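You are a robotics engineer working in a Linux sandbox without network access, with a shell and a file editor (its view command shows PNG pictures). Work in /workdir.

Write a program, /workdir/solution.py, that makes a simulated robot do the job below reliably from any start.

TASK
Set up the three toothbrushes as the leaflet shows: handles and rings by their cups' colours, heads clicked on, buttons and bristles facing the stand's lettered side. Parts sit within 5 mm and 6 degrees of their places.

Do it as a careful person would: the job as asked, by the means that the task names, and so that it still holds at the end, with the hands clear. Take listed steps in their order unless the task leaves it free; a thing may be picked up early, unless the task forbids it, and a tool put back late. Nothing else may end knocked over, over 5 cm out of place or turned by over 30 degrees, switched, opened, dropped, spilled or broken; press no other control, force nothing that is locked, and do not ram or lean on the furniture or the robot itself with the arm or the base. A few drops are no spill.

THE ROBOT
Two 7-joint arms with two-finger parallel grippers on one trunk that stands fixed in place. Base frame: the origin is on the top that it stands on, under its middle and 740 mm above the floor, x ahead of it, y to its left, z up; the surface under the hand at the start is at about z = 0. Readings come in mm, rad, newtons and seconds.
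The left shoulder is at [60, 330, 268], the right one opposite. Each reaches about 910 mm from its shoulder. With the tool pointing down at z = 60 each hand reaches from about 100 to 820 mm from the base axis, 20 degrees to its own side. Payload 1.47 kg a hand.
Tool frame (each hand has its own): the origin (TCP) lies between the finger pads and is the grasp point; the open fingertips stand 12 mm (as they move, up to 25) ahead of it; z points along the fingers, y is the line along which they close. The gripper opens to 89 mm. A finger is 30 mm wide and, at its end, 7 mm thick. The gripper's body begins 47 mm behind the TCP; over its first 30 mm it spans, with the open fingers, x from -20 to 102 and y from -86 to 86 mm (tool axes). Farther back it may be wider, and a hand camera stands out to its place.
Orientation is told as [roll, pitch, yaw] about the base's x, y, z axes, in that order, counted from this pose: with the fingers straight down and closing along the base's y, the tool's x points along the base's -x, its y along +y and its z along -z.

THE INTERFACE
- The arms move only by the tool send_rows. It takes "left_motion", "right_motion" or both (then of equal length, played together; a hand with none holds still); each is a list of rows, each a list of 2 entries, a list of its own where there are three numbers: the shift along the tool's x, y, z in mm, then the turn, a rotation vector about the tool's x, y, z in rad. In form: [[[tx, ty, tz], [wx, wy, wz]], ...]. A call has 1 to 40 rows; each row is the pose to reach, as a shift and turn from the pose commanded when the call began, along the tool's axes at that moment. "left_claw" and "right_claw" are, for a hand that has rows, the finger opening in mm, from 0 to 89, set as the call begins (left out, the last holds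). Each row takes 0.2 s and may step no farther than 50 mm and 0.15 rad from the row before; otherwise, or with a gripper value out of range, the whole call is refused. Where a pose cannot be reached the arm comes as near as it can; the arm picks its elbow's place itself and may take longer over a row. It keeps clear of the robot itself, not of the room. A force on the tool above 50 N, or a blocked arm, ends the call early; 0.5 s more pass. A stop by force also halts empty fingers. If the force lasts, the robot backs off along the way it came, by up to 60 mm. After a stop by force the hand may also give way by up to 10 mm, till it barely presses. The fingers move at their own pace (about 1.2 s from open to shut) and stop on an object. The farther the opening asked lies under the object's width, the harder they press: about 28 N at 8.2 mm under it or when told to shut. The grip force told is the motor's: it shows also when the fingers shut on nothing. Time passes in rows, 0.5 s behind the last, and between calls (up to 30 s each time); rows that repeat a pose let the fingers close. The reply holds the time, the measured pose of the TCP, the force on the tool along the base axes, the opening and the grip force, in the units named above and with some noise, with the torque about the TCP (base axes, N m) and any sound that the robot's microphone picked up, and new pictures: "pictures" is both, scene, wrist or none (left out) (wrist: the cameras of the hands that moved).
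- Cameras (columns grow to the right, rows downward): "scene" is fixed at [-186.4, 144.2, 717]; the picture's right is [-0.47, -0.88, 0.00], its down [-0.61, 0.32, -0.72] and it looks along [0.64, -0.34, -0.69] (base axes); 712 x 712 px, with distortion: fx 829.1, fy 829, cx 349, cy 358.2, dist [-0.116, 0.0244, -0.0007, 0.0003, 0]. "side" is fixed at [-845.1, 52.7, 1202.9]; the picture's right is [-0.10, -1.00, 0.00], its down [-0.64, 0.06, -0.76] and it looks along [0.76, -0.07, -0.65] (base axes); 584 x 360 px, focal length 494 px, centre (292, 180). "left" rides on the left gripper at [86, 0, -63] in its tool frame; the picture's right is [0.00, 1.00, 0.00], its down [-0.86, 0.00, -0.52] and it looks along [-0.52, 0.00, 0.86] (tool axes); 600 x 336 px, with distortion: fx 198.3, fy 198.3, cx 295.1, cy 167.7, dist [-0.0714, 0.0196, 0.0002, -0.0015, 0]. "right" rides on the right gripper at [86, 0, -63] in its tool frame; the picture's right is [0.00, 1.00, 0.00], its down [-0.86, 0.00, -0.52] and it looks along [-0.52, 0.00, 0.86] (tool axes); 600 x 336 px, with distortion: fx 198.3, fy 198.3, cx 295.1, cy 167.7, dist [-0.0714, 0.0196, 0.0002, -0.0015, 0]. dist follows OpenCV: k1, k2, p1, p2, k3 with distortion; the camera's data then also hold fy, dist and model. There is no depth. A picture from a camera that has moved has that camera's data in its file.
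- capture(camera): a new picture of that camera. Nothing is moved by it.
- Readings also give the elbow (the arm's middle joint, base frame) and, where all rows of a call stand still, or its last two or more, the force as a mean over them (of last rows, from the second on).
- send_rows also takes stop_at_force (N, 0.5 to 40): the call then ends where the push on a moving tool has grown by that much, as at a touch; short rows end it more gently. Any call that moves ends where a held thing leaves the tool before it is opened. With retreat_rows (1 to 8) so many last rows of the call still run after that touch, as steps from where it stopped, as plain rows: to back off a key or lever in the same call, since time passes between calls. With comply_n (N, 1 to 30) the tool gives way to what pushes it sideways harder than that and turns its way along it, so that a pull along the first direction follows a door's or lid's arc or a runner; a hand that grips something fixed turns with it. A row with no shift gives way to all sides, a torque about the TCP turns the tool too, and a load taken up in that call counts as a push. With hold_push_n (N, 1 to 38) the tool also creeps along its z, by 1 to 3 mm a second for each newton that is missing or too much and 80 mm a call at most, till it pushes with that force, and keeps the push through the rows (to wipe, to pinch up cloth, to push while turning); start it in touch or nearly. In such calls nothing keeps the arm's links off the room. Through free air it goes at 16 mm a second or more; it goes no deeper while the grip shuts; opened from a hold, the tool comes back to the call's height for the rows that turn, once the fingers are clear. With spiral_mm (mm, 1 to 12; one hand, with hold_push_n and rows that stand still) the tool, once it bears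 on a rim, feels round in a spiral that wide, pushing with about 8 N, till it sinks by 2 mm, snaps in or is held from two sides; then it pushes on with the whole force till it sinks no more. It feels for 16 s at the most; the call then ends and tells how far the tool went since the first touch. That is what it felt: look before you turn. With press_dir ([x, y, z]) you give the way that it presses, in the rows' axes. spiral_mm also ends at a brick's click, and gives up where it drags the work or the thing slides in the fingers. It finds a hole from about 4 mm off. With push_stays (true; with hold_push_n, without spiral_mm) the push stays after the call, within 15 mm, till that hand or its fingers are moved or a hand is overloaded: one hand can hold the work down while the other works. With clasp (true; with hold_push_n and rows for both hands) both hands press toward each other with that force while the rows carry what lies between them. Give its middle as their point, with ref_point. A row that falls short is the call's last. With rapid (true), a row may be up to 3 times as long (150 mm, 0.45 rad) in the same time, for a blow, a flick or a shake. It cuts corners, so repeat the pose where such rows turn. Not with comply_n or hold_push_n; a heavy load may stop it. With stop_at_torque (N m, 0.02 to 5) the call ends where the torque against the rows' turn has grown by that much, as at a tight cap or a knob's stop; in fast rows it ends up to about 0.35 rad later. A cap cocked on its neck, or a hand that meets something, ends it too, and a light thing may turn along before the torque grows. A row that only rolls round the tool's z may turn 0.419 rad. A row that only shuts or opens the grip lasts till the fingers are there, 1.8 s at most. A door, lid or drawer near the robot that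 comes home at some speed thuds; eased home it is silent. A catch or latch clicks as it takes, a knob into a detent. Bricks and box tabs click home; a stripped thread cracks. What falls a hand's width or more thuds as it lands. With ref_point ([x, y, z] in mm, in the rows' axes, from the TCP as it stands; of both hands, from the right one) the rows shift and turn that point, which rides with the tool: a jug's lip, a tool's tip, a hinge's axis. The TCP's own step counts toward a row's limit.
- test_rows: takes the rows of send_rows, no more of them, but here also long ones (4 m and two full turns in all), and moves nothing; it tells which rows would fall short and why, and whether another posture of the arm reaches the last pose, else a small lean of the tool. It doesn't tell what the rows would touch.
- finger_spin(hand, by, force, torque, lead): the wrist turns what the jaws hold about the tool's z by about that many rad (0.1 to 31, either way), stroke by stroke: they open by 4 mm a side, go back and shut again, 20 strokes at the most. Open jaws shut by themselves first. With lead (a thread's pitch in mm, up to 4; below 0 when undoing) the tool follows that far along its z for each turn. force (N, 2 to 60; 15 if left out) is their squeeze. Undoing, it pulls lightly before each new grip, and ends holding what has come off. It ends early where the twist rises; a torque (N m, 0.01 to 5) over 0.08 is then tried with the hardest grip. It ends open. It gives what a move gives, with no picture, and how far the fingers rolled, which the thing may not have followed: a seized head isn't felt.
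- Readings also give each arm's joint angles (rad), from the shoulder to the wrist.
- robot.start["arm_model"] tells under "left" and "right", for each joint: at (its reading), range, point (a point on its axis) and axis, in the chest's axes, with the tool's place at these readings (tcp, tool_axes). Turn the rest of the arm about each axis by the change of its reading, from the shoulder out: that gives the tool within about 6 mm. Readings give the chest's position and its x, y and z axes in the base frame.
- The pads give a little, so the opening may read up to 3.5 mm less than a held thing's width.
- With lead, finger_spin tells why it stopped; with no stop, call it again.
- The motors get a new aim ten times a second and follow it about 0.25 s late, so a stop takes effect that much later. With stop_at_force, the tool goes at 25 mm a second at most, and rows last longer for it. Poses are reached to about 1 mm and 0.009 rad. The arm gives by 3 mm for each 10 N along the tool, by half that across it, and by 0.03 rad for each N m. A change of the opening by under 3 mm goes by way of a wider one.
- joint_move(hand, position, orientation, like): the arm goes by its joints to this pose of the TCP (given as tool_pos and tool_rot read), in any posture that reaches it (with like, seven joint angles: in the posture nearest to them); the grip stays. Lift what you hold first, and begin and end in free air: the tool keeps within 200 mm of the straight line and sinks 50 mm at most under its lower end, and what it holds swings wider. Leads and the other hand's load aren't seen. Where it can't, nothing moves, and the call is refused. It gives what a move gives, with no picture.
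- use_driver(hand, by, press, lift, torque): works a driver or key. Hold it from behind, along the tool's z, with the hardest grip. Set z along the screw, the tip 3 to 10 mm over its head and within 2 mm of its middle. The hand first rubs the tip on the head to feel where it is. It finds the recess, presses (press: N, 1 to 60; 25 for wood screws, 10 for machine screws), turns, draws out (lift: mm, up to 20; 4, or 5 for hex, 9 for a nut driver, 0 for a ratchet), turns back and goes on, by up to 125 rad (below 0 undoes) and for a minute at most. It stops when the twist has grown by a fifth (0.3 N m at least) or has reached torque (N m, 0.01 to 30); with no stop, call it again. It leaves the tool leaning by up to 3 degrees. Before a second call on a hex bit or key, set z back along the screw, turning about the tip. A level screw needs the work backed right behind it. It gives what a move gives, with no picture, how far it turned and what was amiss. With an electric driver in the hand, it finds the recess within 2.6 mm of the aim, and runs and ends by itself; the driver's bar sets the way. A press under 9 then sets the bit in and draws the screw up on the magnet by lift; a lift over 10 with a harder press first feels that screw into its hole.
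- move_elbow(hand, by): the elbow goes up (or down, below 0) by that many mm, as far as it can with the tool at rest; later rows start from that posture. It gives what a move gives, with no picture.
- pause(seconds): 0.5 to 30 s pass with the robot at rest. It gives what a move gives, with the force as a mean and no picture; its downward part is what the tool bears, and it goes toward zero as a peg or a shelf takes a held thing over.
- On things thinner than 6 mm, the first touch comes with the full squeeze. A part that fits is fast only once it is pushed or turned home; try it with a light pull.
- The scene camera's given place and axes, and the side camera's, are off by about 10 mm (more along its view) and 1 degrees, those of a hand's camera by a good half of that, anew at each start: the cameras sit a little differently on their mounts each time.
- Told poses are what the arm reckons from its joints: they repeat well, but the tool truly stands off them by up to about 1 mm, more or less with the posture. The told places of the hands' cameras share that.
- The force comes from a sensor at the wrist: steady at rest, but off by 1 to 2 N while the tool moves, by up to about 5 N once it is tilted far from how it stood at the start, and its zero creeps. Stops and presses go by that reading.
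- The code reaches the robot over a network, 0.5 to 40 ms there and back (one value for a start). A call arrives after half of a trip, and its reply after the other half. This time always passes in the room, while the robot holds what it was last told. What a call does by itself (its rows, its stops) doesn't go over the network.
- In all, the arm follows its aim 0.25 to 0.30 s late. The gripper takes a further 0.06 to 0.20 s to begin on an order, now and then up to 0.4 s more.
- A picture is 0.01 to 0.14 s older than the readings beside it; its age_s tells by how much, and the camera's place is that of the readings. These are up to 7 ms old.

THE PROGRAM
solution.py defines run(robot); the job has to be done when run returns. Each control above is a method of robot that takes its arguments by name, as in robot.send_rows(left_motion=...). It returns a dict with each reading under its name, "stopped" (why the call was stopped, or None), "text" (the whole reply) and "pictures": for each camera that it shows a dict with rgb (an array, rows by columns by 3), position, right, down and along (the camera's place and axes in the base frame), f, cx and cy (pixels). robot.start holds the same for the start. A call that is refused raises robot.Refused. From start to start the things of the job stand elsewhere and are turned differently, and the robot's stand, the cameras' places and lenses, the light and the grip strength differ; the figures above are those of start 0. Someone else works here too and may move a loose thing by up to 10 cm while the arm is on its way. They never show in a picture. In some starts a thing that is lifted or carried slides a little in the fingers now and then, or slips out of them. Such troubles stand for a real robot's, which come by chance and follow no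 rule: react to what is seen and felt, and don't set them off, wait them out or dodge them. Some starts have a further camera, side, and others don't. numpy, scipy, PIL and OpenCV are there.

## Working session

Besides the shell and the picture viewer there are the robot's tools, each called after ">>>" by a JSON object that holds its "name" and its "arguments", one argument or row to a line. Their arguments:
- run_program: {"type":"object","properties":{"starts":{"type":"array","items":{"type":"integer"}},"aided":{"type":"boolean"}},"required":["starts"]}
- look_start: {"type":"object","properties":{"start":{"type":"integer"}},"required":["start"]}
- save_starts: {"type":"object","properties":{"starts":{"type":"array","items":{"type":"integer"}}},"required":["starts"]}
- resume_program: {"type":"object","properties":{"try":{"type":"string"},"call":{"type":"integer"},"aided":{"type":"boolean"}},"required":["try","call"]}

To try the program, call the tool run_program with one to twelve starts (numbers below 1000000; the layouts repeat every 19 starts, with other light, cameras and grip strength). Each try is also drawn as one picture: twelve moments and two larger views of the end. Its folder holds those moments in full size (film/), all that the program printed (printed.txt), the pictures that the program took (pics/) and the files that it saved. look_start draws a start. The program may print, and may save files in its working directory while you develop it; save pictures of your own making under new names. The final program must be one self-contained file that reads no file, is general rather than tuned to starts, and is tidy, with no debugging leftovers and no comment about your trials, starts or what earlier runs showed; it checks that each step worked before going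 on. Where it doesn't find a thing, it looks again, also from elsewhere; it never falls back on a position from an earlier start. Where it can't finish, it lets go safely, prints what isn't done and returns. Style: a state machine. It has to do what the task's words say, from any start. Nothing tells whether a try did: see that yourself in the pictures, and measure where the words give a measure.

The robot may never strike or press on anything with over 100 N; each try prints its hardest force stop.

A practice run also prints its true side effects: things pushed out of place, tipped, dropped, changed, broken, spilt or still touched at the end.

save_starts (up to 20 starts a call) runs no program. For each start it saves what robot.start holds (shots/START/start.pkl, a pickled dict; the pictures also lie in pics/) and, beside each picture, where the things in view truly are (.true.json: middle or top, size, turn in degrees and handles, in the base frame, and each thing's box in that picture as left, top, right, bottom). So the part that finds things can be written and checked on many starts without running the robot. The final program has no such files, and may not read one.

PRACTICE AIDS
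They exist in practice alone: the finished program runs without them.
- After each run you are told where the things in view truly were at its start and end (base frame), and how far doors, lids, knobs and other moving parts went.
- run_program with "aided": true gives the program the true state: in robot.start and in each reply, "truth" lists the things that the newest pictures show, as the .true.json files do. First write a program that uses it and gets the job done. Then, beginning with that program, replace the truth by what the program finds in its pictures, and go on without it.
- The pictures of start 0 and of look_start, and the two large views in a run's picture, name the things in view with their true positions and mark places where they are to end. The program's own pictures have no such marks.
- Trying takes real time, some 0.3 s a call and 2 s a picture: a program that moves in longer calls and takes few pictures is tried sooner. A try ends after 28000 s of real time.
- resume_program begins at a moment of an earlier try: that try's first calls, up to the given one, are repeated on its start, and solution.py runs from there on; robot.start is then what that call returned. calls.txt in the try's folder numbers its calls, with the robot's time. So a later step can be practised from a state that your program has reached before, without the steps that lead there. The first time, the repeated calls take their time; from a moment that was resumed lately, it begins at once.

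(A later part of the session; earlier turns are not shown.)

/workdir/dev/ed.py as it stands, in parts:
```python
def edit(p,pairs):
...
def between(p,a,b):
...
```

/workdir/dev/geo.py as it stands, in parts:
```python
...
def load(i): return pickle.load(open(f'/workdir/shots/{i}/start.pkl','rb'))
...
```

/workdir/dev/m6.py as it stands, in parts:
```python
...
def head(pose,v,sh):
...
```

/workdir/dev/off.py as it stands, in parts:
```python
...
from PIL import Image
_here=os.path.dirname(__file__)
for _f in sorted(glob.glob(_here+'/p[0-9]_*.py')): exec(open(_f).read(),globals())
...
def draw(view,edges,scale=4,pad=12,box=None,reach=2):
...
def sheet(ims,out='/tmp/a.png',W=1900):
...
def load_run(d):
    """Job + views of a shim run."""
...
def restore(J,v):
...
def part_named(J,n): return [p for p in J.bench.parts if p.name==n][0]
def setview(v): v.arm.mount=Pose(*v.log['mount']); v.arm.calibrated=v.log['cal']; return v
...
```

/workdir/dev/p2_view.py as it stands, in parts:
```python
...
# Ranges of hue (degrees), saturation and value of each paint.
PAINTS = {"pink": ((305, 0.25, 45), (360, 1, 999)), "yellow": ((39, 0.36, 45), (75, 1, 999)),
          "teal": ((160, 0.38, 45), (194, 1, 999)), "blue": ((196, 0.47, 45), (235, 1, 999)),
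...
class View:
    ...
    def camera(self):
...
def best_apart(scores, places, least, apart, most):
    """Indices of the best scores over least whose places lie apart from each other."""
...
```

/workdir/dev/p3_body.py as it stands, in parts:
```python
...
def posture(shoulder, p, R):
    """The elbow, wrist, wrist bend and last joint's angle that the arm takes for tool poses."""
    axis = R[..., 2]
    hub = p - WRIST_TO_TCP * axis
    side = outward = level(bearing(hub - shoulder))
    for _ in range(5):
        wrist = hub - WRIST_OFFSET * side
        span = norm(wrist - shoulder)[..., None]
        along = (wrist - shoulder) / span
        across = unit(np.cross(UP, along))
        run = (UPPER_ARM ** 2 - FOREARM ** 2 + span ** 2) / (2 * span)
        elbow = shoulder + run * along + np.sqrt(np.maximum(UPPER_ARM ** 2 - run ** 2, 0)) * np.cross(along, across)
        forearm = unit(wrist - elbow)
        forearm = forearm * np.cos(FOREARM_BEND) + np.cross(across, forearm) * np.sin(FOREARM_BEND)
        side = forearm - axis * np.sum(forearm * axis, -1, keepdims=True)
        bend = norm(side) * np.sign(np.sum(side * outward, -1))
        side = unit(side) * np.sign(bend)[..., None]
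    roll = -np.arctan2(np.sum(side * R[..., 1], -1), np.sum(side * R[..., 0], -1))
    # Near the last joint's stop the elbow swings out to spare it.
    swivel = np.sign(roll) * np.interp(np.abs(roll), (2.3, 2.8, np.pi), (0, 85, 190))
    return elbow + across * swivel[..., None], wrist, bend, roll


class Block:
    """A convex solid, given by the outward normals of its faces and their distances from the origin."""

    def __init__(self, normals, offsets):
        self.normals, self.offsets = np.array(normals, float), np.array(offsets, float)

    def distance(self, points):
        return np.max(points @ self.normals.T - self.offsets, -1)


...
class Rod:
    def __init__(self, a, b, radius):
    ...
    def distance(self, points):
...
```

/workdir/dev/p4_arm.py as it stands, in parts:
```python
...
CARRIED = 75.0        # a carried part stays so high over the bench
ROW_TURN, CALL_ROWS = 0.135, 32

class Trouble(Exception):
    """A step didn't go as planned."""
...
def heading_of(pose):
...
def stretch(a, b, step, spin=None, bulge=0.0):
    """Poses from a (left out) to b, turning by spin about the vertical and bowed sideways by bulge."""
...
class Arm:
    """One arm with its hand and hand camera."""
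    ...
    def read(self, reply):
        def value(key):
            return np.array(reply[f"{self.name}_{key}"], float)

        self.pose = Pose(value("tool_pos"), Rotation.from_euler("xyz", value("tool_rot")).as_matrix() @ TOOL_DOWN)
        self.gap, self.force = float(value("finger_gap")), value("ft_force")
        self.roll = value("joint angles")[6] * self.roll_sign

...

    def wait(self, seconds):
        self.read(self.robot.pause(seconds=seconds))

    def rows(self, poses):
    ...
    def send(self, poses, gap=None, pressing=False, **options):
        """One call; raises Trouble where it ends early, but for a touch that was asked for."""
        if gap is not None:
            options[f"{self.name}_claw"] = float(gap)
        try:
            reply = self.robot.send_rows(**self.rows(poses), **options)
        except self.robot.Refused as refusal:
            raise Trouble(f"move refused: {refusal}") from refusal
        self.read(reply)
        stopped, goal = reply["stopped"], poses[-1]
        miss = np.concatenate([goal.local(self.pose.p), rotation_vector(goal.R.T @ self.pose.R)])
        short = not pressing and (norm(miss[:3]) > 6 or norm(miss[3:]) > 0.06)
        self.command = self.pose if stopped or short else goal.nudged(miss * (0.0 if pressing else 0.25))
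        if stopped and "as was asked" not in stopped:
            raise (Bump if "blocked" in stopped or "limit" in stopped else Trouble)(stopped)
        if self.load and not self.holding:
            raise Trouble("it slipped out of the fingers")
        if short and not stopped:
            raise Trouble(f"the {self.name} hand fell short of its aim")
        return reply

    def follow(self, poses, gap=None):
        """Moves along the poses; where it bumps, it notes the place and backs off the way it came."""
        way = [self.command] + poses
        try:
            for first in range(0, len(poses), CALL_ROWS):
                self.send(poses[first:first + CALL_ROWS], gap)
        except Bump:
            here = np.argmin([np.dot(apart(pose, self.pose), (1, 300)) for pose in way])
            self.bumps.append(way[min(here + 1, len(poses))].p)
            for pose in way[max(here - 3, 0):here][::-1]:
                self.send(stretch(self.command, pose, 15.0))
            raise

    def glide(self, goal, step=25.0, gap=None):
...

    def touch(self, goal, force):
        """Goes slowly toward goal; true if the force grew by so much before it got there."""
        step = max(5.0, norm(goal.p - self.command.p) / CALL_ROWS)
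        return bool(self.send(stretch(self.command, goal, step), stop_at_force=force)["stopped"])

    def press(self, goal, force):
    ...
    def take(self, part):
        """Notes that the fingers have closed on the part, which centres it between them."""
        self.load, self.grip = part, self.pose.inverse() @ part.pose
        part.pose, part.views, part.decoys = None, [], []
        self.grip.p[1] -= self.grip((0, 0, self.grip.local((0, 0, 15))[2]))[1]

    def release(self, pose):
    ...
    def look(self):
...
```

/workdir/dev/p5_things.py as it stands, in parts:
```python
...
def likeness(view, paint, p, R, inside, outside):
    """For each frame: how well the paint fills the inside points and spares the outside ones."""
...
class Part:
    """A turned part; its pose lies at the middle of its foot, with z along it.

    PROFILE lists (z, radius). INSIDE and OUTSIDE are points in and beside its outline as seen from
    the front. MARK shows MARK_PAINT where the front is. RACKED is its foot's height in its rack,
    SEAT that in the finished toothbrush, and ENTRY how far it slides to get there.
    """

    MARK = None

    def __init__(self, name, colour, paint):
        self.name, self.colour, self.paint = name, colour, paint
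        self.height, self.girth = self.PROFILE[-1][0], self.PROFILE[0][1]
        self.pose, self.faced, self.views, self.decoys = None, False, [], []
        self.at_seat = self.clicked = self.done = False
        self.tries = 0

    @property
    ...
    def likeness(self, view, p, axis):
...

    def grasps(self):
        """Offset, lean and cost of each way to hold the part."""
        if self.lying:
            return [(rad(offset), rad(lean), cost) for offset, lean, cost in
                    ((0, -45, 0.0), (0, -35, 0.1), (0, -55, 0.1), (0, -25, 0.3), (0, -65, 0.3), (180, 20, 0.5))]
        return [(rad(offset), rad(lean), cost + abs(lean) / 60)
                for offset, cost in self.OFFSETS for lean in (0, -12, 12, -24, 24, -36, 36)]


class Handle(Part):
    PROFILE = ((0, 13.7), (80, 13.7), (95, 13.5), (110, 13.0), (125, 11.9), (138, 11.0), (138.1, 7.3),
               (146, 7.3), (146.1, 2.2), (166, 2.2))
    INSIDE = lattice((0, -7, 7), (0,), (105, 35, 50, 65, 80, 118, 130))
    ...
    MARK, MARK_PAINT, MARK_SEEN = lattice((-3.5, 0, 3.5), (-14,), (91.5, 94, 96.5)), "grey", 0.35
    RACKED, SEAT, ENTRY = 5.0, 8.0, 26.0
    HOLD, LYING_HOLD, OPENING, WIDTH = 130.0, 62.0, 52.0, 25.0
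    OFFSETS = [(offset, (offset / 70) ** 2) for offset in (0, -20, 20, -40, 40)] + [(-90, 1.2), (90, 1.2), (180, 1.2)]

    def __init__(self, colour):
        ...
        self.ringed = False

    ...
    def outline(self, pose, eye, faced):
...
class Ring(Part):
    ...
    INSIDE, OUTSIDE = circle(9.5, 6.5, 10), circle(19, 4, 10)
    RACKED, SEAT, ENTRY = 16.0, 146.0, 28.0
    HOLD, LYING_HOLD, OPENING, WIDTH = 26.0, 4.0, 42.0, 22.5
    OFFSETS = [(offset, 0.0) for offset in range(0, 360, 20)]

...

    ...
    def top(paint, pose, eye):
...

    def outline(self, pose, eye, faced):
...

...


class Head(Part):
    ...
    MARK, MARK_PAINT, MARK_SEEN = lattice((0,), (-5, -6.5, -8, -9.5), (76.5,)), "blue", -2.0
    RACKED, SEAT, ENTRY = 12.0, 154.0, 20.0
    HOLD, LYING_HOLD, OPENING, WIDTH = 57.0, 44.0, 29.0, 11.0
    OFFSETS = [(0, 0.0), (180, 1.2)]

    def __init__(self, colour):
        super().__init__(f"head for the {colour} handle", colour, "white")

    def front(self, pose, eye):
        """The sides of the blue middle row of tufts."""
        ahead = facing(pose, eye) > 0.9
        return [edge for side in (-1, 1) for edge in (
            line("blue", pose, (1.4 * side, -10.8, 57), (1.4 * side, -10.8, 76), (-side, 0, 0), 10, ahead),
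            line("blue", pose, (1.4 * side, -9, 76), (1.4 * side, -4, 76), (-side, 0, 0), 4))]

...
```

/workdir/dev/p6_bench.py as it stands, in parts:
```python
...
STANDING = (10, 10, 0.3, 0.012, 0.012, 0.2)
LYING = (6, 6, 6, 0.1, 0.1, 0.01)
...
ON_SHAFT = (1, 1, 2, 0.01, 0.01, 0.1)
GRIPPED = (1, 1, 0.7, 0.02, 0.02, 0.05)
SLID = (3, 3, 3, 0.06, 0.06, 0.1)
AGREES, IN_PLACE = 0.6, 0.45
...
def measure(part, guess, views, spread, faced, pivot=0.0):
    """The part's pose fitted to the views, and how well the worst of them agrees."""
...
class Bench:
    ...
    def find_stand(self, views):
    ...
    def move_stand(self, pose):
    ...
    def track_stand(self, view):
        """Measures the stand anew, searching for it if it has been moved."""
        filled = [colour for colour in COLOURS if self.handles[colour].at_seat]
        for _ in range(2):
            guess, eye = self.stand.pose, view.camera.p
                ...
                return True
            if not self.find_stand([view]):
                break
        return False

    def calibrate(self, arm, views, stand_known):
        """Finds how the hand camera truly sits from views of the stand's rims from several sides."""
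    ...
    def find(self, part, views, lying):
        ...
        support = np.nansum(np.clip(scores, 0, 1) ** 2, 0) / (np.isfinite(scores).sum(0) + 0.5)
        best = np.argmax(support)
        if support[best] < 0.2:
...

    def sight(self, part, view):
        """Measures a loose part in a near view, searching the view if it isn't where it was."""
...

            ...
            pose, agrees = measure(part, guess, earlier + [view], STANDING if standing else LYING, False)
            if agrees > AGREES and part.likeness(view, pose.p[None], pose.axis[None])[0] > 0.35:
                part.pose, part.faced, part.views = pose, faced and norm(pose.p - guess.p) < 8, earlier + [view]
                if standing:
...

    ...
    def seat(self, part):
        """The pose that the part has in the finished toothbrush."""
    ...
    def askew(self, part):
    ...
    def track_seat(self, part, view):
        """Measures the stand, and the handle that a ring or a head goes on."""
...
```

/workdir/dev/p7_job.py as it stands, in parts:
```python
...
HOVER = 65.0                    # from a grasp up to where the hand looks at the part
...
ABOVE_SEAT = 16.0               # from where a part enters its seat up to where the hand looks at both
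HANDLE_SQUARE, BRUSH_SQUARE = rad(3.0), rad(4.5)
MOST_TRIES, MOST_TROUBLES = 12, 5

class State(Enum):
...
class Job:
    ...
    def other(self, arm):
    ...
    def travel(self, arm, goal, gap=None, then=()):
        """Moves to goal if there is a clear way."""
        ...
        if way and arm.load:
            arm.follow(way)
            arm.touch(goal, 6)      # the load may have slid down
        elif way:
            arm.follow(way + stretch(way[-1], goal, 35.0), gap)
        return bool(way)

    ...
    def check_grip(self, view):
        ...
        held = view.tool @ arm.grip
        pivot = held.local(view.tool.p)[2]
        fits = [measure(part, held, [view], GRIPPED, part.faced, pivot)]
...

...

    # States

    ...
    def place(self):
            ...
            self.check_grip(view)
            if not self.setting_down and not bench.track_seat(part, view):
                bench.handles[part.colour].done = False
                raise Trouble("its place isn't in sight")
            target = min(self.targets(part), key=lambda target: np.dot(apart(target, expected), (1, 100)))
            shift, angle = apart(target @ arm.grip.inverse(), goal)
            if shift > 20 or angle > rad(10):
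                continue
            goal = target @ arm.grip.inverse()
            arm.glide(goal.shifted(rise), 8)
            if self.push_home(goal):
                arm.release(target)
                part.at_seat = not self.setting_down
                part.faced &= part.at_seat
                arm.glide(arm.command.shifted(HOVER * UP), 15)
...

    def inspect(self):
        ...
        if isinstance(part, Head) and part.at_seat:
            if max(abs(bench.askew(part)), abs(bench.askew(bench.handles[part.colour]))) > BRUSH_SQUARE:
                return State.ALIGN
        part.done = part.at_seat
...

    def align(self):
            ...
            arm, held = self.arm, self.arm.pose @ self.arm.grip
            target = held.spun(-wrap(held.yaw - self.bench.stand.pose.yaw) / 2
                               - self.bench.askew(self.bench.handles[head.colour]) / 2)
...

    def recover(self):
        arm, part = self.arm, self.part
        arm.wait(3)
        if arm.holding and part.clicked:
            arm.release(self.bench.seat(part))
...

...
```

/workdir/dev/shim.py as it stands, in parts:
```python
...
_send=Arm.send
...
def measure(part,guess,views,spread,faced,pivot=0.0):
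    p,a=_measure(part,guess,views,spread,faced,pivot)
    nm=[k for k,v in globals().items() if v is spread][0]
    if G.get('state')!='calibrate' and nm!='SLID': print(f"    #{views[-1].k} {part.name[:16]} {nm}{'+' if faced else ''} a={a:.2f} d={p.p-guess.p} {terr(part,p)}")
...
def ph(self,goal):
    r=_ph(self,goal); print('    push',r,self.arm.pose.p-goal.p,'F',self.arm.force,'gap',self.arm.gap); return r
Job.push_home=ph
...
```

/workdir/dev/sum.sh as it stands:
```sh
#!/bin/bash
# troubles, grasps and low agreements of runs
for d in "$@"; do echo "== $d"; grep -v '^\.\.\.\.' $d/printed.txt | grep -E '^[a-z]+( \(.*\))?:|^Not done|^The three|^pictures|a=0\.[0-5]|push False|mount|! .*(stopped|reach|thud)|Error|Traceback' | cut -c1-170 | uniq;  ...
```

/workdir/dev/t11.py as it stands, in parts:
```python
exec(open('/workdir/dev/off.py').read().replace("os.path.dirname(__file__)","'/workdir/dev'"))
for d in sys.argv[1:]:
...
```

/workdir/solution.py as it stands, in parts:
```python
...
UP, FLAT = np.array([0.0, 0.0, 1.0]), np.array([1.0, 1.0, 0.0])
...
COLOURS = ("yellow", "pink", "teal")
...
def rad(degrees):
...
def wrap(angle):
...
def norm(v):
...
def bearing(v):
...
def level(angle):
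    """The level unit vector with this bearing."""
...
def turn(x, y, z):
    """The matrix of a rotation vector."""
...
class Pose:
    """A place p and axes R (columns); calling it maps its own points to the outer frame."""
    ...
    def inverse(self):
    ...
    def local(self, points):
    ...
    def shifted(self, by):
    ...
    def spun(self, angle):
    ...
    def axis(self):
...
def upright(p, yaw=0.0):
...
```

```bash
cd /workdir; cat > /tmp/e.py <<'E'
exec(open('/workdir/dev/ed.py').read())
edit('p2_view.py',[('"pink": ((305, 0.25, 45)','"pink": ((305, 0.19, 45)')])
edit('p3_body.py',[(between('p3_body.py',"    # Near the last joint's stop","\n\nclass Block"),"    return elbow, wrist, bend, roll\n"),
 ('"""The elbow, wrist, wrist bend and last joint\'s angle that the arm takes for tool poses."""','"""The elbow, wrist, wrist bend and last joint\'s angle of the arm for tool poses, with the elbow up."""')])
edit('p4_arm.py',[
("ROW_TURN, CALL_ROWS = 0.135, 32","ELBOW_STRAY = 75.0    # the elbow is raised again where it has swung farther than this\nROW_TURN, LEG_ROWS, CALL_ROWS = 0.135, 8, 36"),
('''self.gap, self.force = float(value("finger_gap")), value("ft_force")''','''self.gap, self.elbow = float(value("finger_gap")), value("elbow")'''),
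('''    def wait(self, seconds):
        self.read(self.robot.pause(seconds=seconds))
''','''    def call(self, control, **arguments):
        try:
            reply = getattr(self.robot, control)(**arguments)
        except self.robot.Refused as refusal:
            raise Trouble(f"{control} was refused: {refusal}") from refusal
        self.read(reply)
        return reply
'''),
('''        try:
            reply = self.robot.send_rows(**self.rows(poses), **options)
        except self.robot.Refused as refusal:
            raise Trouble(f"move refused: {refusal}") from refusal
        self.read(reply)
        stopped,''','''        reply = self.call("send_rows", **self.rows(poses), **options)
        stopped,'''),
('''    def follow(self, poses, gap=None):''','''    def follow(self, poses, gap=None, in_free_air=False):'''),
('''            for first in range(0, len(poses), CALL_ROWS):
                self.send(poses[first:first + CALL_ROWS], gap)
''','''            for k in range(0, len(poses), LEG_ROWS):
                self.send(poses[k:k + LEG_ROWS], gap)
                if in_free_air and norm(self.elbow - posture(self.shoulder, self.pose.p, self.pose.R)[0]) > ELBOW_STRAY:
                    self.call("move_elbow", hand=self.name, by=200)
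'''),
('''    def touch(self, goal, force):''','''    def touch(self, goal, force, step=5.0):'''),
('''max(5.0, norm(goal.p''','''max(step, norm(goal.p'''),
('''        self.load, self.grip = part, self.pose.inverse() @ part.pose
        part.pose, part.views, part.decoys = None, [], []
        self.grip.p[1] -= self.grip((0, 0, self.grip.local((0, 0, 15))[2]))[1]
''','''        self.load, self.grip = part, part.settled(self.pose.inverse() @ part.pose)
        part.pose, part.views, part.decoys = None, [], []
'''),
('''"""Notes that the fingers have closed on the part, which centres it between them."""''','''"""Notes that the fingers have closed on the part."""'''),
])
edit('p5_things.py',[
('''    SEAT that in the finished toothbrush, and ENTRY how far it slides to get there.
    """

    MARK = None
''','''    SEAT that in the finished toothbrush, and ENTRY how far it slides to get there. It is lowered to
    SINK under its seat or till it bears with the force FEEL, and is in if it gets within HOME of the seat.
    TWIST is how well its turn about its axis is known in the fingers.
    """

    MARK, TWIST = None, 0.05
'''),
('''    def grasps(self):''','''    def settled(self, grip):
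        """Its pose in the tool frame once the fingers have centred it."""
        return grip.shifted((0, -grip((0, 0, grip.local((0, 0, 15))[2]))[1], 0))

    def grasps(self):'''),
("    RACKED, SEAT, ENTRY = 5.0, 8.0, 26.0\n","    RACKED, SEAT, ENTRY = 5.0, 8.0, 26.0\n    SINK, FEEL, HOME = 8.0, 4.0, 12.0\n"),
("    RACKED, SEAT, ENTRY = 16.0, 146.0, 28.0\n","    RACKED, SEAT, ENTRY = 16.0, 146.0, 28.0\n    SINK, FEEL, HOME = 4.0, 3.0, 4.0\n"),
("    RACKED, SEAT, ENTRY = 12.0, 154.0, 20.0\n","    RACKED, SEAT, ENTRY = 12.0, 154.0, 20.0\n    SINK, FEEL, HOME, TWIST = -6.0, 7.0, 12.0, 0.002\n"),
('''        super().__init__(f"head for the {colour} handle", colour, "white")
''','''        super().__init__(f"head for the {colour} handle", colour, "white")
        self.aligned = False

    def settled(self, grip):
        """The fingers also turn its flat sides square to them."""
        across = bearing(grip.R[1])
        return super().settled(grip if self.lying else grip.spun(wrap(2 * across) / 2))
'''),
])
edit('p6_bench.py',[
("GRIPPED = (1, 1, 0.7, 0.02, 0.02, 0.05)\nSLID = (3, 3, 3, 0.06, 0.06, 0.1)","GRIPPED = (1, 1, 0.7, 0.02, 0.02)\nSLID = (1, 1, 3, 0.08, 0.08)"),
('''        filled = [colour for colour in COLOURS if self.handles[colour].at_seat]
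''','''        filled, before = [colour for colour in COLOURS if self.handles[colour].at_seat], self.stand.pose
'''),
('''            if not self.find_stand([view]):
                break
        return False
''','''            if not self.find_stand([view]):
                break
        self.move_stand(before)
        return False
'''),
(between('p6_bench.py',"        best = np.argmax(support)","    def sight("),'''        for best in best_apart(support, p, 0.2, 20, 4):
            guess = poses[best] if lying else upright(p[best], bearing(self.top.normals[0]) - np.pi / 2)
            clearest = [views[k] for k in np.argsort(-scores[:, best])[:3] if scores[k, best] > 0.5]
            pose = measure(part, guess, clearest, LYING if lying else STANDING, False)[0]
            if self.vacant(part, pose):
                part.pose, part.faced, part.views = pose, False, []
                return True
        return False

    def vacant(self, part, pose):
        """Whether no other part is known to be there."""
        middle = pose((0, 0, part.height / 2))
        return all(other.distance(middle) > 0 for other in self.parts if other.pose and other is not part)

'''),
('''            if agrees > AGREES and part.likeness(view, pose.p[None], pose.axis[None])[0] > 0.35:
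''','''            alike = part.likeness(view, pose.p[None], pose.axis[None])[0] > 0.35
            if agrees > (AGREES if alike else 0.85) and self.vacant(part, pose):
'''),
])
edit('p7_job.py',[
("HANDLE_SQUARE, BRUSH_SQUARE = rad(3.0), rad(4.5)","FEELS = 1.4 * np.array([(0, 0, 0), (1, 0, 0), (-1, 0, 0), (0, 1, 0), (0, -1, 0)])    # offsets tried on a rim\nHANDLE_SQUARE, BRUSH_SQUARE, ALIGNED_SQUARE = rad(3.0), rad(5.0), rad(8.0)"),
("MOST_TROUBLES = 12, 5","MOST_TROUBLES = 12, 30"),
("            arm.follow(way)\n","            arm.follow(way, in_free_air=True)\n"),
("arm.follow(way + stretch(way[-1], goal, 35.0), gap)","arm.follow(way + stretch(way[-1], goal, 35.0), gap, in_free_air=True)"),
(between('p7_job.py',"        pivot = held.local(view.tool.p)[2]","    # States"),'''        pivot = min(held.local(view.tool.p)[2], part.height - 4)
        fits = [measure(part, held, [view], (*GRIPPED, part.TWIST), part.faced, pivot)]
        fits += [measure(part, held.shifted(-slid * UP), [view], (*SLID, part.TWIST), part.faced, pivot)
                 for slid in range(0, part.height // 3, 5)]
        pose, agrees = max(fits, key=lambda found: found[1] + 0.15 * (found is fits[0]))
        if agrees > AGREES:
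            arm.grip = view.tool.inverse() @ pose

    def sight_seat(self, view):
        """Measures the held part's seat in the view, or else in views from other places."""
        arm, above = self.arm, self.arm.command
        places = [above.shifted(by * level(heading_of(above))) for by in (-50, -100, 50)]
        views = itertools.chain([view], (arm.look() for pose in places if self.travel(arm, pose)))
        if not any(self.bench.track_seat(self.part, view) for view in views):
            self.bench.handles[self.part.colour].done = False
            raise Trouble("its place isn't in sight")

    def push_home(self, goal):
        """Lowers the part, feeling round where it meets a rim, and clicks a head on; true if it went all the way."""
        arm, part = self.arm, self.part
        if self.setting_down:
            return arm.touch(goal.shifted(-10 * UP), 3, 1.5) and arm.pose.p[2] < goal.p[2] + 12
        for feel in FEELS @ turn(0, 0, heading_of(goal)).T:
            aim_at = goal.shifted(feel)
            if feel.any():
                arm.glide(Pose((*aim_at.p[:2], arm.pose.p[2] + 5), goal.R))
            arm.touch(aim_at.shifted(-part.SINK * UP), part.FEEL, 1.5)
            if arm.pose.p[2] < goal.p[2] + part.HOME:
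                break
        else:
            return False
        if isinstance(part, Head):
            part.clicked = any("snap" in arm.press(aim_at.shifted(-depth * UP), 26)["text"] for depth in (8, 13))
            return part.clicked
        return True

'''),
('''            if not self.setting_down and not bench.track_seat(part, view):
                bench.handles[part.colour].done = False
                raise Trouble("its place isn't in sight")
''','''            if not self.setting_down:
                self.sight_seat(view)
'''),
('''            if shift > 20 or angle > rad(10):
                continue
            goal = target @ arm.grip.inverse()
            arm.glide(goal.shifted(rise), 8)
''','''            goal = target @ arm.grip.inverse()
            if shift > 20 or angle > rad(10) or not self.travel(arm, goal.shifted(rise)):
                continue
'''),
('''            if max(abs(bench.askew(part)), abs(bench.askew(bench.handles[part.colour]))) > BRUSH_SQUARE:
''','''            askew = max(abs(bench.askew(part)), abs(bench.askew(bench.handles[part.colour])))
            if askew > (ALIGNED_SQUARE if part.aligned else BRUSH_SQUARE):
'''),
(between('p7_job.py',"            target = held.spun(-wrap(held.yaw","            arm.release(target)\n            arm.glide(arm.command.shifted(HOVER * UP), 15)\n        return State.CHOOSE"),
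'''            for angle in rad(np.array([8, -3, 0])):     # to and fro, which centres the handle in the head's play
                target = held.spun(wrap(self.bench.stand.pose.yaw + angle - held.yaw))
                arm.glide(target @ arm.grip.inverse(), 5)
            head.aligned = True
'''),
("        arm.wait(3)\n","        arm.call(\"pause\", seconds=3)\n"),
])
edit('shim.py',[("    nm=[k for k,v in globals().items() if v is spread][0]","    nm=[k for k,v in globals().items() if type(v) is tuple and k.isupper() and v[:5]==spread[:5]][0]"),
("print('    push',r,self.arm.pose.p-goal.p,'F',self.arm.force,'gap',self.arm.gap)","print('    push',r,self.arm.pose.p-goal.p,'gap',self.arm.gap)")])
E
python3 /tmp/e.py; cat >> dev/shim.py <<'E'
# forced drops for practising the recovery
DROPS={}
_follow=Arm.follow
def follow(self,poses,gap=None,in_free_air=False):
    J=G['job']
    if self.load and in_free_air and not J.setting_down and DROPS.get(self.load.name,0)>0 and norm((poses[-1].p-self.command.p)[:2])>100:
        DROPS[self.load.name]-=1
        rng=np.random.default_rng(int(abs(poses[-1].p[0]*1000))); k=int(len(poses)*rng.uniform(.35,.9))
        if k: _follow(self,poses[:k],gap,True)
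        print('    FORCED DROP',self.load.name,self.pose.p)
        load,self.load=self.load,None
        _send(self,poses[k:k+3],45.0,True); _send(self,[self.command]*6,0.0,True); self.load=load
        raise Trouble('dropped on purpose')
    return _follow(self,poses,gap,in_free_air)
Arm.follow=follow
E
cat > dev/mk.sh <<'E'
#!/bin/bash
# build with shim and extra python lines
cd /workdir; python3 dev/build.py dev/shim.py; for l in "$@"; do echo "$l" >> solution.py; done; python3 -m py_compile solution.py
E
chmod +x dev/mk.sh; dev/mk.sh "DROPS.update({'yellow handle':1,'pink ring':1,'head for the yellow handle':1})"
```

```text
1725 lines
```

>>> {"name": "run_program", "arguments": {
  "starts": [6,7,8],
  "aided": true
}}

```text
start 6: the program ran to its end; ended at 855 s after 616 calls; force stops 0; side effects: none; picture: runs/021_start6/film.png
truly, at the start (base frame, mm): charging stand middle [331.0, -74.0, 17.0], turned -74.0 degrees; pink toothbrush handle middle [163.0, 113.0, 88.0], turned -15.0 degrees; pink ring middle [234.0, -151.0, 4.0], turned -110.0 degrees; yellow toothbrush handle middle [212.0, 64.0, 88.0], turned -70.0 degrees; yellow ring middle [120.0, -207.0, 4.0], turned 0.0 degrees; teal toothbrush handle middle [113.0, 163.0, 88.0], turned -35.0 degrees; teal ring middle [243.0, -211.0, 4.0], turned 102.0 degrees; brush head middle [486.0, -213.0, 52.0], turned -65.0 degrees; brush head middle [529.0, -256.0, 52.0], turned -30.0 degrees; brush head middle [572.0, -299.0, 52.0], turned -10.0 degrees; leaflet middle [540.0, 43.0, 133.0], turned -43.0 degrees
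truly, at the end (base frame, mm): charging stand middle [331.0, -74.0, 17.0], turned -74.0 degrees; pink toothbrush handle middle [315.0, 0.0, 91.0], turned -74.0 degrees; pink ring middle [315.0, 0.0, 150.0], turned 98.0 degrees; yellow toothbrush handle middle [115.0, -112.0, 12.0], turned 66.0 degrees; yellow ring middle [120.0, -207.0, 4.0], turned 0.0 degrees; teal toothbrush handle middle [358.0, -146.0, 91.0], turned -76.0 degrees; teal ring middle [358.0, -147.0, 150.0], turned 54.0 degrees; brush head middle [314.0, -1.0, 194.0], turned -73.0 degrees; brush head middle [529.0, -256.0, 52.0], turned -30.0 degrees; brush head middle [572.0, -299.0, 52.0], turned -10.0 degrees
 head for the tea STANDING a=0.83 d=[-11. -14.   0.] err [-294.  -443.2  -12.4] yaw 152.9 tilt 0.0/0
    #75 head for the tea STANDING a=0.22 d=[-0.7  7.9  0. ] err [-294.7 -435.4  -12.4] yaw 152.9 tilt 0.0/0
[811s/895] search head for the teal handle
    #76 head for the tea STANDING a=0.97 d=[ -4.2 -10.9   0. ] err [ 2.2  6.2 -0.5] yaw -15.0 tilt 0.0/0
[830s/914] inspect head for the pink handle
    #79 pink handle IN_CUP+ a=0.73 d=[ 0.  -0.1  0. ] err [0.9 0.4 0.1] yaw 2.0 tilt 0.5/0
    #79 head for the pin ON_SHAFT a=0.89 d=[ 0.7 -0.7  0.6] err [1.1 0.4 0.2] yaw -0.4 tilt 0.1/0
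    #79 head for the pin ON_SHAFT+ a=0.84 d=[ 0.1 -0.   0.3] err [1.4 0.4 0.5] yaw -0.2 tilt 0.3/0
    seated True right askew [1.4, 0.2] True
[840s/922] finish head for the pink handle
Not done: yellow handle, yellow ring, head for the yellow handle, head for the teal handle.
................................................................................................................................................................................................................................................................................................................................................................................................................................................................................................................................................................................................................................................................................................................................................................................................................................................................................................................................................................................................................................................................................................................................................................................................................................................................................................................................................................................................................................................................................................................................................................................................................................................................
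pictures 80 troubles 11 done 5

start 7: the program ran to its end; ended at 1611 s after 1244 calls; force stops 0; side effects: none; picture: runs/021_start7/film.png
truly, at the start (base frame, mm): charging stand middle [408.0, -119.0, 17.0], turned 104.0 degrees; pink toothbrush handle middle [269.0, 78.0, 88.0], turned -15.0 degrees; pink ring middle [527.0, -245.0, 4.0], turned 104.0 degrees; yellow toothbrush handle middle [318.0, 28.0, 88.0], turned -70.0 degrees; yellow ring middle [260.0, -155.0, 4.0], turned 125.0 degrees; teal toothbrush handle middle [219.0, 127.0, 88.0], turned -35.0 degrees; teal ring middle [342.0, -274.0, 4.0], turned -29.0 degrees; brush head middle [593.0, -248.0, 52.0], turned -65.0 degrees; brush head middle [636.0, -291.0, 52.0], turned -30.0 degrees; brush head middle [679.0, -334.0, 52.0], turned -10.0 degrees; leaflet middle [574.0, 33.0, 133.0], turned -43.0 degrees
truly, at the end (base frame, mm): charging stand middle [408.0, -119.0, 17.0], turned 104.0 degrees; pink toothbrush handle middle [269.0, 78.0, 88.0], turned -15.0 degrees; pink ring middle [527.0, -245.0, 4.0], turned 104.0 degrees; yellow toothbrush handle middle [177.0, -50.0, 83.0], turned 37.0 degrees; yellow ring middle [260.0, -155.0, 4.0], turned 125.0 degrees; teal toothbrush handle middle [219.0, 127.0, 88.0], turned -35.0 degrees; teal ring middle [342.0, -274.0, 4.0], turned -29.0 degrees; brush head middle [593.0, -248.0, 52.0], turned -65.0 degrees; brush head middle [636.0, -291.0, 52.0], turned -30.0 degrees; brush head middle [679.0, -334.0, 52.0], turned -10.0 degrees; leaflet middle [574.0, 33.0, 133.0], turned -43.0 degrees
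22.6] yaw 63.0 tilt 0.1/2
    grip [ 0.1  0.  -0.1] [-0.1  0.   0. ] err [  1.1   0.5 -22.6] yaw 63.0 tilt 0.1/2
    push False [ -0.5  -0.3 -10.3] gap 26.0
    #142 yellow handle GRIPPED a=0.69 d=[-0.1  0.5  0. ] err [  1.3   1.1 -22.7] yaw 63.0 tilt 0.2/2
    grip [-0.1 -0.5 -0. ] [ 0.1 -0.1 -0. ] err [  1.3   1.1 -22.7] yaw 63.0 tilt 0.2/2
    push False [ -0.3  -0.1 -10.3] gap 26.0
    #143 yellow handle GRIPPED a=0.69 d=[-0.1  0.  -0. ] err [  0.9   1.1 -23.1] yaw 63.1 tilt 0.1/2
    grip [-0.  -0.   0.1] [-0.  0.  0.] err [  0.9   1.1 -23.1] yaw 63.1 tilt 0.1/2
    push False [ 0.1 -0.6 -9.8] gap 26.0
place (yellow handle): it doesn't go into its place
[1595s/1856] finish yellow handle
Not done: yellow handle, pink handle, teal handle, yellow ring, pink ring, teal ring, head for the yellow handle, head for the pink handle, head for the teal handle.
.............................................................................................................................................................................................................................................................................................................................................................................................................................................................................................................................................................................................................................................................................................................................................................................................................................................................................................................................................................................................................................................................................................................................................................................................................................................................................................................................................................................................................................................................................................................................................................................................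...................................................................
pictures 144 troubles 30 done 0

start 8: the program ran to its end; ended at 596 s after 414 calls; force stops 0; side effects: none; picture: runs/021_start8/film.png
truly, at the start (base frame, mm): charging stand middle [345.0, 186.0, 17.0], turned -179.0 degrees; pink toothbrush handle middle [395.0, 415.0, 88.0], turned -60.0 degrees; pink ring middle [207.0, 81.0, 4.0], turned 34.0 degrees; yellow toothbrush handle middle [395.0, 345.0, 88.0], turned -115.0 degrees; yellow ring middle [235.0, 339.0, 4.0], turned 31.0 degrees; teal toothbrush handle middle [395.0, 485.0, 88.0], turned -80.0 degrees; teal ring middle [151.0, 182.0, 4.0], turned 45.0 degrees; brush head middle [393.0, -44.0, 52.0], turned -110.0 degrees; brush head middle [393.0, -105.0, 52.0], turned -75.0 degrees; brush head middle [394.0, -166.0, 52.0], turned -55.0 degrees; leaflet middle [590.0, -25.0, 133.0], turned -90.0 degrees
truly, at the end (base frame, mm): charging stand middle [345.0, 186.0, 17.0], turned -179.0 degrees; pink toothbrush handle middle [421.0, 181.0, 91.0], turned -179.0 degrees; pink ring middle [421.0, 180.0, 150.0], turned -8.0 degrees; yellow toothbrush handle middle [296.0, 332.0, 12.0], turned -133.0 degrees; yellow ring middle [235.0, 339.0, 4.0], turned 31.0 degrees; teal toothbrush handle middle [270.0, 178.0, 91.0], turned 179.0 degrees; teal ring middle [270.0, 178.0, 150.0], turned 134.0 degrees; brush head middle [393.0, -44.0, 52.0], turned -110.0 degrees; brush head middle [270.0, 179.0, 194.0], turned -179.0 degrees; brush head middle [421.0, 182.0, 194.0], turned -179.0 degrees
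2] inspect head for the teal handle
    #47 teal handle IN_CUP+ a=0.76 d=[ 0. -0. -0.] err [-0.7  0.8 -0.1] yaw -0.9 tilt 0.8/0
    #47 head for the tea ON_SHAFT a=0.97 d=[ 0.2 -0.6  0.9] err [-0.5  1.4  0.3] yaw -0.2 tilt 0.0/0
    #47 head for the tea ON_SHAFT+ a=0.99 d=[-0.  -0.1  0.2] err [-0.4  1.1  0.5] yaw -0.3 tilt 0.3/0
    seated True left askew [-2.7, -0.1] True
[586s/676] inspect head for the pink handle
    #48 pink handle IN_CUP+ a=0.73 d=[ 0. -0. -0.] err [-0.3  0.6  0.1] yaw -0.3 tilt 0.2/0
    #48 head for the pin ON_SHAFT a=0.97 d=[-0.2 -0.5  0.5] err [-0.4  0.7  0.1] yaw -0.4 tilt 0.1/0
    #48 head for the pin ON_SHAFT+ a=0.97 d=[-0.  -0.2  0.1] err [-0.4  0.4  0.2] yaw -0.5 tilt 0.2/0
    seated True left askew [0.1, -0.0] True
[589s/679] finish head for the pink handle
Not done: yellow handle, yellow ring, head for the yellow handle.
............................................................................................................................................................................................................................................................................................................................................................................................................................................................................................................................................................................................................................................................................................................................................................................................................................................................................................................................................................................................................................................................................................................................................................................................................................................................................................................................................................................................................................................................................................................................................................................................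....................................................................
pictures 49 troubles 12 done 6
```

```bash
cd /workdir; for s in 6 8; do echo "=== $s"; grep -v '^\.\.\.\.' runs/021_start$s/printed.txt | cut -c1-140 | sed -n '/FORCED DROP yellow handle/,$p' | head -24; done; echo === 7;  grep -v '^\.\.\.\.' runs/021_start7/printed.txt | cut -c1-140 | sed -n '/FORCED DROP yellow handle/,$p' | head -40
```

```text
=== 6
    FORCED DROP yellow handle [248.3  24.8 215.6]
      ! 130.1 heard: thud
place (yellow handle): dropped on purpose
[133s/199] recover yellow handle
[140s/205] search yellow handle
    #18 yellow handle LYING a=0.98 d=[ 13.8 -15.7  -1.6] err [ 27.8 -10.6   4.7] yaw 177.3 tilt 86.8/91
[155s/220] locate yellow handle
    #19 yellow handle LYING a=0.75 d=[ 0.9 -0.8  1.2] err [ 26.1 -15.4  12.1] yaw 172.2 tilt 82.5/91
    #20 yellow handle LYING a=0.73 d=[-0.9  1.8 -2.6] err [ 26.1 -13.3   2.1] yaw 174.9 tilt 87.7/91
[178s/260] pick yellow handle
    hover left [  0. -45.] roll 2.58 unreachable 30
    #21 yellow handle LYING a=0.74 d=[-0.6 -0.4 -0.5] err [ 25.8 -12.9   1.5] yaw 175.5 tilt 87.8/91
    #21 yellow handle STANDING a=0.00 d=[-0.5  0.2  0. ] err [-3.  3. 71.] yaw 58.2 tilt 0.0/91
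    #21 yellow handle STANDING a=0.29 d=[ 5.9 -8.6  0. ] err [-20.3   4.4  71. ] yaw 3.2 tilt 0.7/91
    #21 yellow handle LYING a=0.81 d=[ 1.2 -5.2  8.8] err [-4.3  2.4  7.1] yaw -2.5 tilt 92.3/91
[189s/270] locate yellow handle
    #22 yellow handle LYING a=0.84 d=[ 3.2 -1.8 -7.5] err [-1.1  0.7  1.2] yaw -2.6 tilt 91.2/91
[205s/283] pick yellow handle
pick (yellow handle): no hand can get at it
[206s/285] recover yellow handle
[211s/289] locate yellow handle
[211s/289] pick yellow handle
pick (yellow handle): no hand can get at it
[211s/290] recover yellow handle
=== 8
=== 7
    FORCED DROP yellow handle [343.4 -17.2 215.3]
place (yellow handle): dropped on purpose
[135s/202] recover yellow handle
[143s/208] search yellow handle
    #17 yellow handle STANDING a=0.50 d=[-1.9 -7.   0. ] err [239.  -23.2  79. ] yaw -78.4 tilt 0.1/91
[160s/223] locate yellow handle
    #19 yellow handle STANDING a=0.04 d=[ 1.5 -2.1  0. ] err [240.5 -25.3  79. ] yaw -78.4 tilt 0.1/91
[171s/233] search yellow handle
    #22 yellow handle LYING a=0.91 d=[  3.9 -18.6  -3.4] err [ 11.1 -27.6  -1.9] yaw 176.9 tilt 90.2/91
[186s/247] locate yellow handle
    #23 yellow handle LYING a=0.76 d=[ 4.3  3.7 -2.1] err [ 12.5 -25.2   3.6] yaw 171.3 tilt 84.9/91
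    #24 yellow handle LYING a=0.76 d=[-1.6 -1.5  2.3] err [ 13.9 -25.4   2.2] yaw 175.2 tilt 87.4/91
[205s/265] pick yellow handle
    hover left [  0. -45.] roll 2.79 unreachable 0
    #25 yellow handle LYING a=0.76 d=[-0.3 -0.1 -0.1] err [ 14.  -25.3   2.5] yaw 175.3 tilt 87.2/91
    #25 yellow handle STANDING a=0.00 d=[-0.4  0.8  0. ] err [-2.3  0.4 71. ] yaw -58.6 tilt 0.0/91
    #25 yellow handle STANDING a=0.19 d=[3.8 1.2 0. ] err [-10.2  23.2  71. ] yaw -8.0 tilt 0.2/91
    #25 yellow handle LYING a=0.71 d=[ 4.3 -1.5  3.4] err [-3.3  4.3  6.8] yaw -2.5 tilt 88.8/91
[217s/275] locate yellow handle
    #26 yellow handle LYING a=0.85 d=[ 2.8 -4.  -2. ] err [-1.   0.1  1.8] yaw -2.2 tilt 90.9/91
[232s/288] pick yellow handle
    hover right [  0. -35.] roll 2.67 unreachable 0
    #27 yellow handle LYING a=0.72 d=[1.3 1.7 1.7] err [0.1 1.7 4. ] yaw -2.0 tilt 90.5/91
[256s/308] place yellow handle
    #28 yellow handle GRIPPED a=0.26 d=[-0. -0.  0.] err [ 3.9 -1.3  2.5] yaw 61.9 tilt 0.2/1
    grip [23.5  1.2 17.8] [ 1.3  1.2 -0. ] err [  4.4  -0.7 -27. ] yaw 61.9 tilt 1.7/1
    #29 yellow handle GRIPPED a=0.67 d=[-0.4  1.4 -0. ] err [  4.1   1.5 -27.2] yaw 62.2 tilt 1.0/2
    grip [-0.  -1.5  0.2] [-0.1 -1.2 -0. ] err [  4.1   1.5 -27.2] yaw 62.2 tilt 1.0/2
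    push False [-0.   0.3 -9.6] gap 26.0
    #30 yellow handle GRIPPED a=0.74 d=[-0.6  0.3  0. ] err [  3.9   0.5 -27.2] yaw 62.1 tilt 0.1/2
    grip [-0.3 -0.4  0.4] [ 0.1 -0.2 -0. ] err [  3.9   0.5 -27.2] yaw 62.1 tilt 0.1/2
    push False [  0.6  -0.2 -10.5] gap 26.0
    #31 yellow handle GRIPPED a=0.71 d=[-0.6 -0.   0. ] err [  4.3   0.8 -27.1] yaw 62.6 tilt 0.2/2
    grip [-0.4 -0.1  0.5] [ 0.2 -0.   0. ] err [  4.3   0.8 -27.1] yaw 62.6 tilt 0.2/2
    push False [-0.1  0.4 -9.5] gap 26.0
place (yellow handle): it doesn't go into its place
[300s/363] recover yellow handle
[300s/367] place yellow handle
    #32 yellow handle GRIPPED a=0.74 d=[-0.6  0.1  0. ] err [  3.5   1.  -26.6] yaw 61.9 tilt 0.3/2
    grip [-0.4 -0.3  0.5] [ 0.2 -0.   0. ] err [  3.5   1.  -26.6] yaw 61.9 tilt 0.3/2
```

```bash
cd /workdir; grep -v '^\.\.\.\.' runs/021_start8/printed.txt | cut -c1-140 | head -30; echo; bash dev/sum.sh runs/021_start6 | head -50
```

```text
[0s/0] survey 
[28s/44] calibrate 
    mount left [ 3.4 -3.4 -6.8] [-0.2  0.   0.1]
    mount right [-3.5  1.9  8.8] [0.4 0.5 0. ]
    stand [345.1 185.8   0. ] -178.9 ('pink', 'yellow', 'teal')
    parts [393, 345, 5] [394, 417, 5] [394, 485, 5] [235, 340, 0] [206, 80, 0] [150, 183, 0] [396, -45, 12] [395, -165, 12] [396, -105, 12]
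[80s/155] locate yellow handle
    #14 yellow handle STANDING a=0.98 d=[1.4 1.7 0. ] err [-0.1  1.4  0.2] yaw 25.0 tilt 0.5/0
    #14 yellow handle STANDING+ a=1.00 d=[0.2 0.4 0. ] err [-0.   1.5  0.2] yaw 1.7 tilt 0.7/0
[124s/186] pick yellow handle
    hover left [-20.   0.] roll -2.21 unreachable 0
    #15 yellow handle STANDING a=0.98 d=[-0.7  0.2  0. ] err [-0.5  1.7  0.3] yaw 1.7 tilt 0.7/0
    #15 yellow handle STANDING+ a=1.00 d=[ 0.2 -0.3  0. ] err [-0.3  1.5  0.3] yaw 0.2 tilt 0.6/0
[135s/197] place yellow handle
      ! 137.4 heard: thud
      ! 138.3 stopped in row 1 (left hand): the held thing left the tool; the commanded pose is now the measured one
place (yellow handle): stopped in row 1 (left hand): the held thing left the tool; the commanded pose is now the measured one
[138s/200] recover yellow handle
[146s/205] search yellow handle
    #17 yellow handle STANDING a=0.35 d=[-2.9  0.7  0. ] err [ 43.2 -43.   71. ] yaw 43.2 tilt 0.3/91
[160s/218] locate yellow handle
    #19 yellow handle STANDING a=0.06 d=[-1.9  3.3 -0. ] err [ 41.3 -39.7  71. ] yaw 43.2 tilt 0.3/91
    #19 yellow handle STANDING a=0.29 d=[-6.8  0.  -0. ] err [ 11.8 -57.6  71. ] yaw 55.2 tilt 0.1/91
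    #19 yellow handle LYING a=0.87 d=[-1.4  0.9  4.5] err [-1.3  0.6  6.6] yaw 169.1 tilt 89.8/91
    #20 yellow handle LYING a=0.91 d=[ 0.2 -0.  -2.5] err [-0.6  0.8  4.8] yaw 168.6 tilt 89.3/91
[182s/237] pick yellow handle
pick (yellow handle): no hand can get at it
[182s/237] recover yellow handle
[186s/241] locate yellow handle
[186s/241] pick yellow handle

== runs/021_start6
    mount left [3.5 0.9 8.9] [-1.  -0.2 -0.1]
    mount right [ 0.7  3.4 -2.6] [ 0. -0. -0.]
      ! 130.1 heard: thud
place (yellow handle): dropped on purpose
    #21 yellow handle STANDING a=0.00 d=[-0.5  0.2  0. ] err [-3.  3. 71.] yaw 58.2 tilt 0.0/91
    #21 yellow handle STANDING a=0.29 d=[ 5.9 -8.6  0. ] err [-20.3   4.4  71. ] yaw 3.2 tilt 0.7/91
pick (yellow handle): no hand can get at it
      ! 364.6 heard: thud
place (pink ring): dropped on purpose
    #46 head for the tea STANDING a=0.56 d=[-0.2  0.5  0. ] err [ 1.8  0.8 -0.4] yaw 0.9 tilt 0.2/0
    #46 head for the tea STANDING a=0.25 d=[ 5.8 -4.8 -0. ] err [  69.4  -86.7 -154.5] yaw 104.0 tilt 0.0/0
    #46 head for the tea STANDING a=0.36 d=[-4.6  1.7  0. ] err [  30.4    7.3 -146.5] yaw 100.5 tilt 0.0/0
    #46 head for the tea STANDING a=0.36 d=[-5.3  6.7  0. ] err [  51.3  -61.3 -146.5] yaw 103.7 tilt 0.0/0
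    #46 head for the tea STANDING a=0.44 d=[-6.1  2.7  0. ] err [  65.2 -117.8 -146.5] yaw 107.5 tilt 0.0/0
    #46 head for the tea STANDING a=0.42 d=[-6.9  1.1  0. ] err [  42.9  -41.7 -146.5] yaw 102.3 tilt 0.0/0
    #46 head for the tea STANDING a=0.56 d=[3.6 4.7 0. ] err [ 1.9  0.7 -0.5] yaw 1.8 tilt 0.1/0
    #46 head for the tea LYING a=0.28 d=[-3.2  2.7  4.7] err [-205.   100.8  -36.6] yaw -103.7 tilt 88.3/0
    #46 head for the tea LYING a=0.39 d=[-4.9 -3.7  1. ] err [  -3.  -140.3 -185.6] yaw -75.5 tilt 92.9/0
    #46 head for the tea LYING a=0.37 d=[ 2.8 -2.9 -0.3] err [-16.6  25.9 -42.9] yaw -122.2 tilt 90.1/0
    #47 head for the tea STANDING a=0.53 d=[-7.2  8.   0. ] err [-149.6  133.1   -4.5] yaw -15.0 tilt 0.1/0
    #50 head for the tea STANDING a=0.22 d=[-6.4  1.6 -0. ] err [  59.  -120.3 -146.5] yaw 28.0 tilt 0.1/0
    #50 head for the tea STANDING a=0.42 d=[-2.  -1.9  0. ] err [-183.2   76.3   -4.5] yaw -48.5 tilt 0.1/0
    #50 head for the tea STANDING a=0.22 d=[2.1 7.2 0. ] err [ -11.9  -66.5 -146.5] yaw 79.2 tilt 0.1/0
    #50 head for the tea STANDING a=0.56 d=[ 3.5  1.8 -0. ] err [20.3 -4.5 -0.5] yaw -78.3 tilt 0.1/0
    #51 head for the tea LYING a=0.00 d=[ 0.3 -1.3  0.4] err [ 70.1  11.2 -47. ] yaw 75.7 tilt 88.5/0
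    #51 head for the tea STANDING a=0.44 d=[ 4.6 10.6  0. ] err [ 98.3 100.5 -12.5] yaw 10.1 tilt 0.1/0
    #51 head for the tea STANDING a=0.31 d=[ 3.4 -5.4  0. ] err [-2.7 16.5 -0.5] yaw 52.9 tilt 0.1/0
    #51 head for the tea LYING a=0.31 d=[ 1.3  3.2 -1.3] err [-14.3  33.  -41.8] yaw -132.2 tilt 87.1/0
    #52 head for the tea LYING a=0.33 d=[ 1.  -2.8  4.7] err [-10.5  30.1 -27. ] yaw 52.9 tilt 84.4/0
    #52 head for the tea STANDING a=0.47 d=[12.6  9.2  0. ] err [101.4  98.2 -12.5] yaw -8.8 tilt 0.1/0
    #52 head for the tea STANDING a=0.33 d=[ 2.4 -0.6  0. ] err [ 31.1  34.8 -12.5] yaw -1.0 tilt 0.2/0
    #52 head for the tea STANDING a=0.34 d=[-1.   3.9  0. ] err [116.1 108.1 -12.5] yaw -12.3 tilt 0.0/0
    #52 head for the tea STANDING a=0.36 d=[ 1.8 -0.6  0. ] err [-9.9 -1.9 -0.5] yaw -75.6 tilt 0.1/0
    #53 head for the tea LYING a=0.14 d=[-0.4 -0.7  3.4] err [ 11.7  35.9 -43.8] yaw 15.8 tilt 94.6/0
    #53 head for the tea STANDING a=0.08 d=[ 2.4 -0.9  0. ] err [ 75.4 111.  -12.5] yaw 28.1 tilt 0.0/0
    #53 head for the tea STANDING a=0.44 d=[-7.  -1.2  0. ] err [  65.6 -114.9 -146.5] yaw 152.5 tilt 0.0/0
    #53 head for the tea STANDING a=0.28 d=[-5.8 -1.7  0. ] err [  41.9 -109.  -146.5] yaw 152.1 tilt 0.0/0
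    #53 head for the tea STANDING a=0.33 d=[-5.2 -2.3  0. ] err [-146.3   81.4   -4.5] yaw 124.7 tilt 0.0/0
    #53 head for the tea LYING a=0.08 d=[1.6 0.1 0.1] err [ 85.3 107.6 -42.3] yaw 67.6 tilt 90.0/0
    #53 head for the tea LYING a=0.06 d=[-2.4  0.3  0.5] err [ 75.7 111.6 -41.8] yaw -91.3 tilt 89.9/0
    #56 head for the tea STANDING a=0.50 d=[-5.4  5.   0. ] err [  43.8  -49.1 -146.5] yaw 28.0 tilt 0.1/0
    #57 head for the tea STANDING a=0.33 d=[ -1.6 -10.9  -0. ] err [  42.1  -60.  -146.5] yaw 28.0 tilt 0.1/0
    #57 head for the tea STANDING a=0.39 d=[-7.5  9.4  0. ] err [-385.7  374.8 -154.5] yaw 112.0 tilt 0.0/0
    #57 head for the tea STANDING a=0.47 d=[-2.6 -2.9 -0. ] err [  -5.2  -98.1 -146.5] yaw 110.3 tilt 0.1/0
    #57 head for the tea STANDING a=0.53 d=[-3.3  2.   0. ] err [ -13.8  -68.4 -146.5] yaw 104.7 tilt 0.1/0
    #57 head for the tea STANDING a=0.53 d=[-0.9  1.9  0. ] err [  53.9  -98.  -146.5] yaw 51.7 tilt 0.1/0
    #58 head for the tea STANDING a=0.39 d=[4.3 3.5 0. ] err [  39.6  -28.6 -146.5] yaw 74.7 tilt 0.1/0
    #58 head for the tea STANDING a=0.39 d=[-2.6  7.2  0. ] err [  38.5   99.7 -154.5] yaw 95.7 tilt 0.0/0
    #58 head for the tea STANDING a=0.44 d=[-2.  -1.6 -0. ] err [-138.3  110.2   -4.5] yaw -173.8 tilt 0.1/0
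```

```bash
cd /workdir; cat > dev/pics.py <<'E'
exec(open('/workdir/dev/off.py').read().replace("os.path.dirname(__file__)","'/workdir/dev'"))
ims=[]
for a in sys.argv[1:]:
    d,ks=a.split(':'); J,V=load_run(d)
    for k in ks.split(','):
        v=setview(V[int(k)]); restore(J,v); e=[]
        if v.log['part']:
            p=part_named(J,v.log['part']); pose=v.tool@Pose(*v.log['grip']) if v.log['grip'] else p.pose
            if pose: e=p.outline(pose,v.camera.p,False)
        im=draw(v,e,scale=1,box=(0,0,600,336)); cv2.putText(im,f"{d[5:]} #{k} {v.log['state']} {v.arm.name}",(2,14),0,.5,(255,255,0),1); ims.append(im)
sheet(ims,W=1820)
E
python3 dev/pics.py runs/021_start6:19,20,21,22 runs/021_start7:23,24,25,27,28
```

```text
(no output)
```

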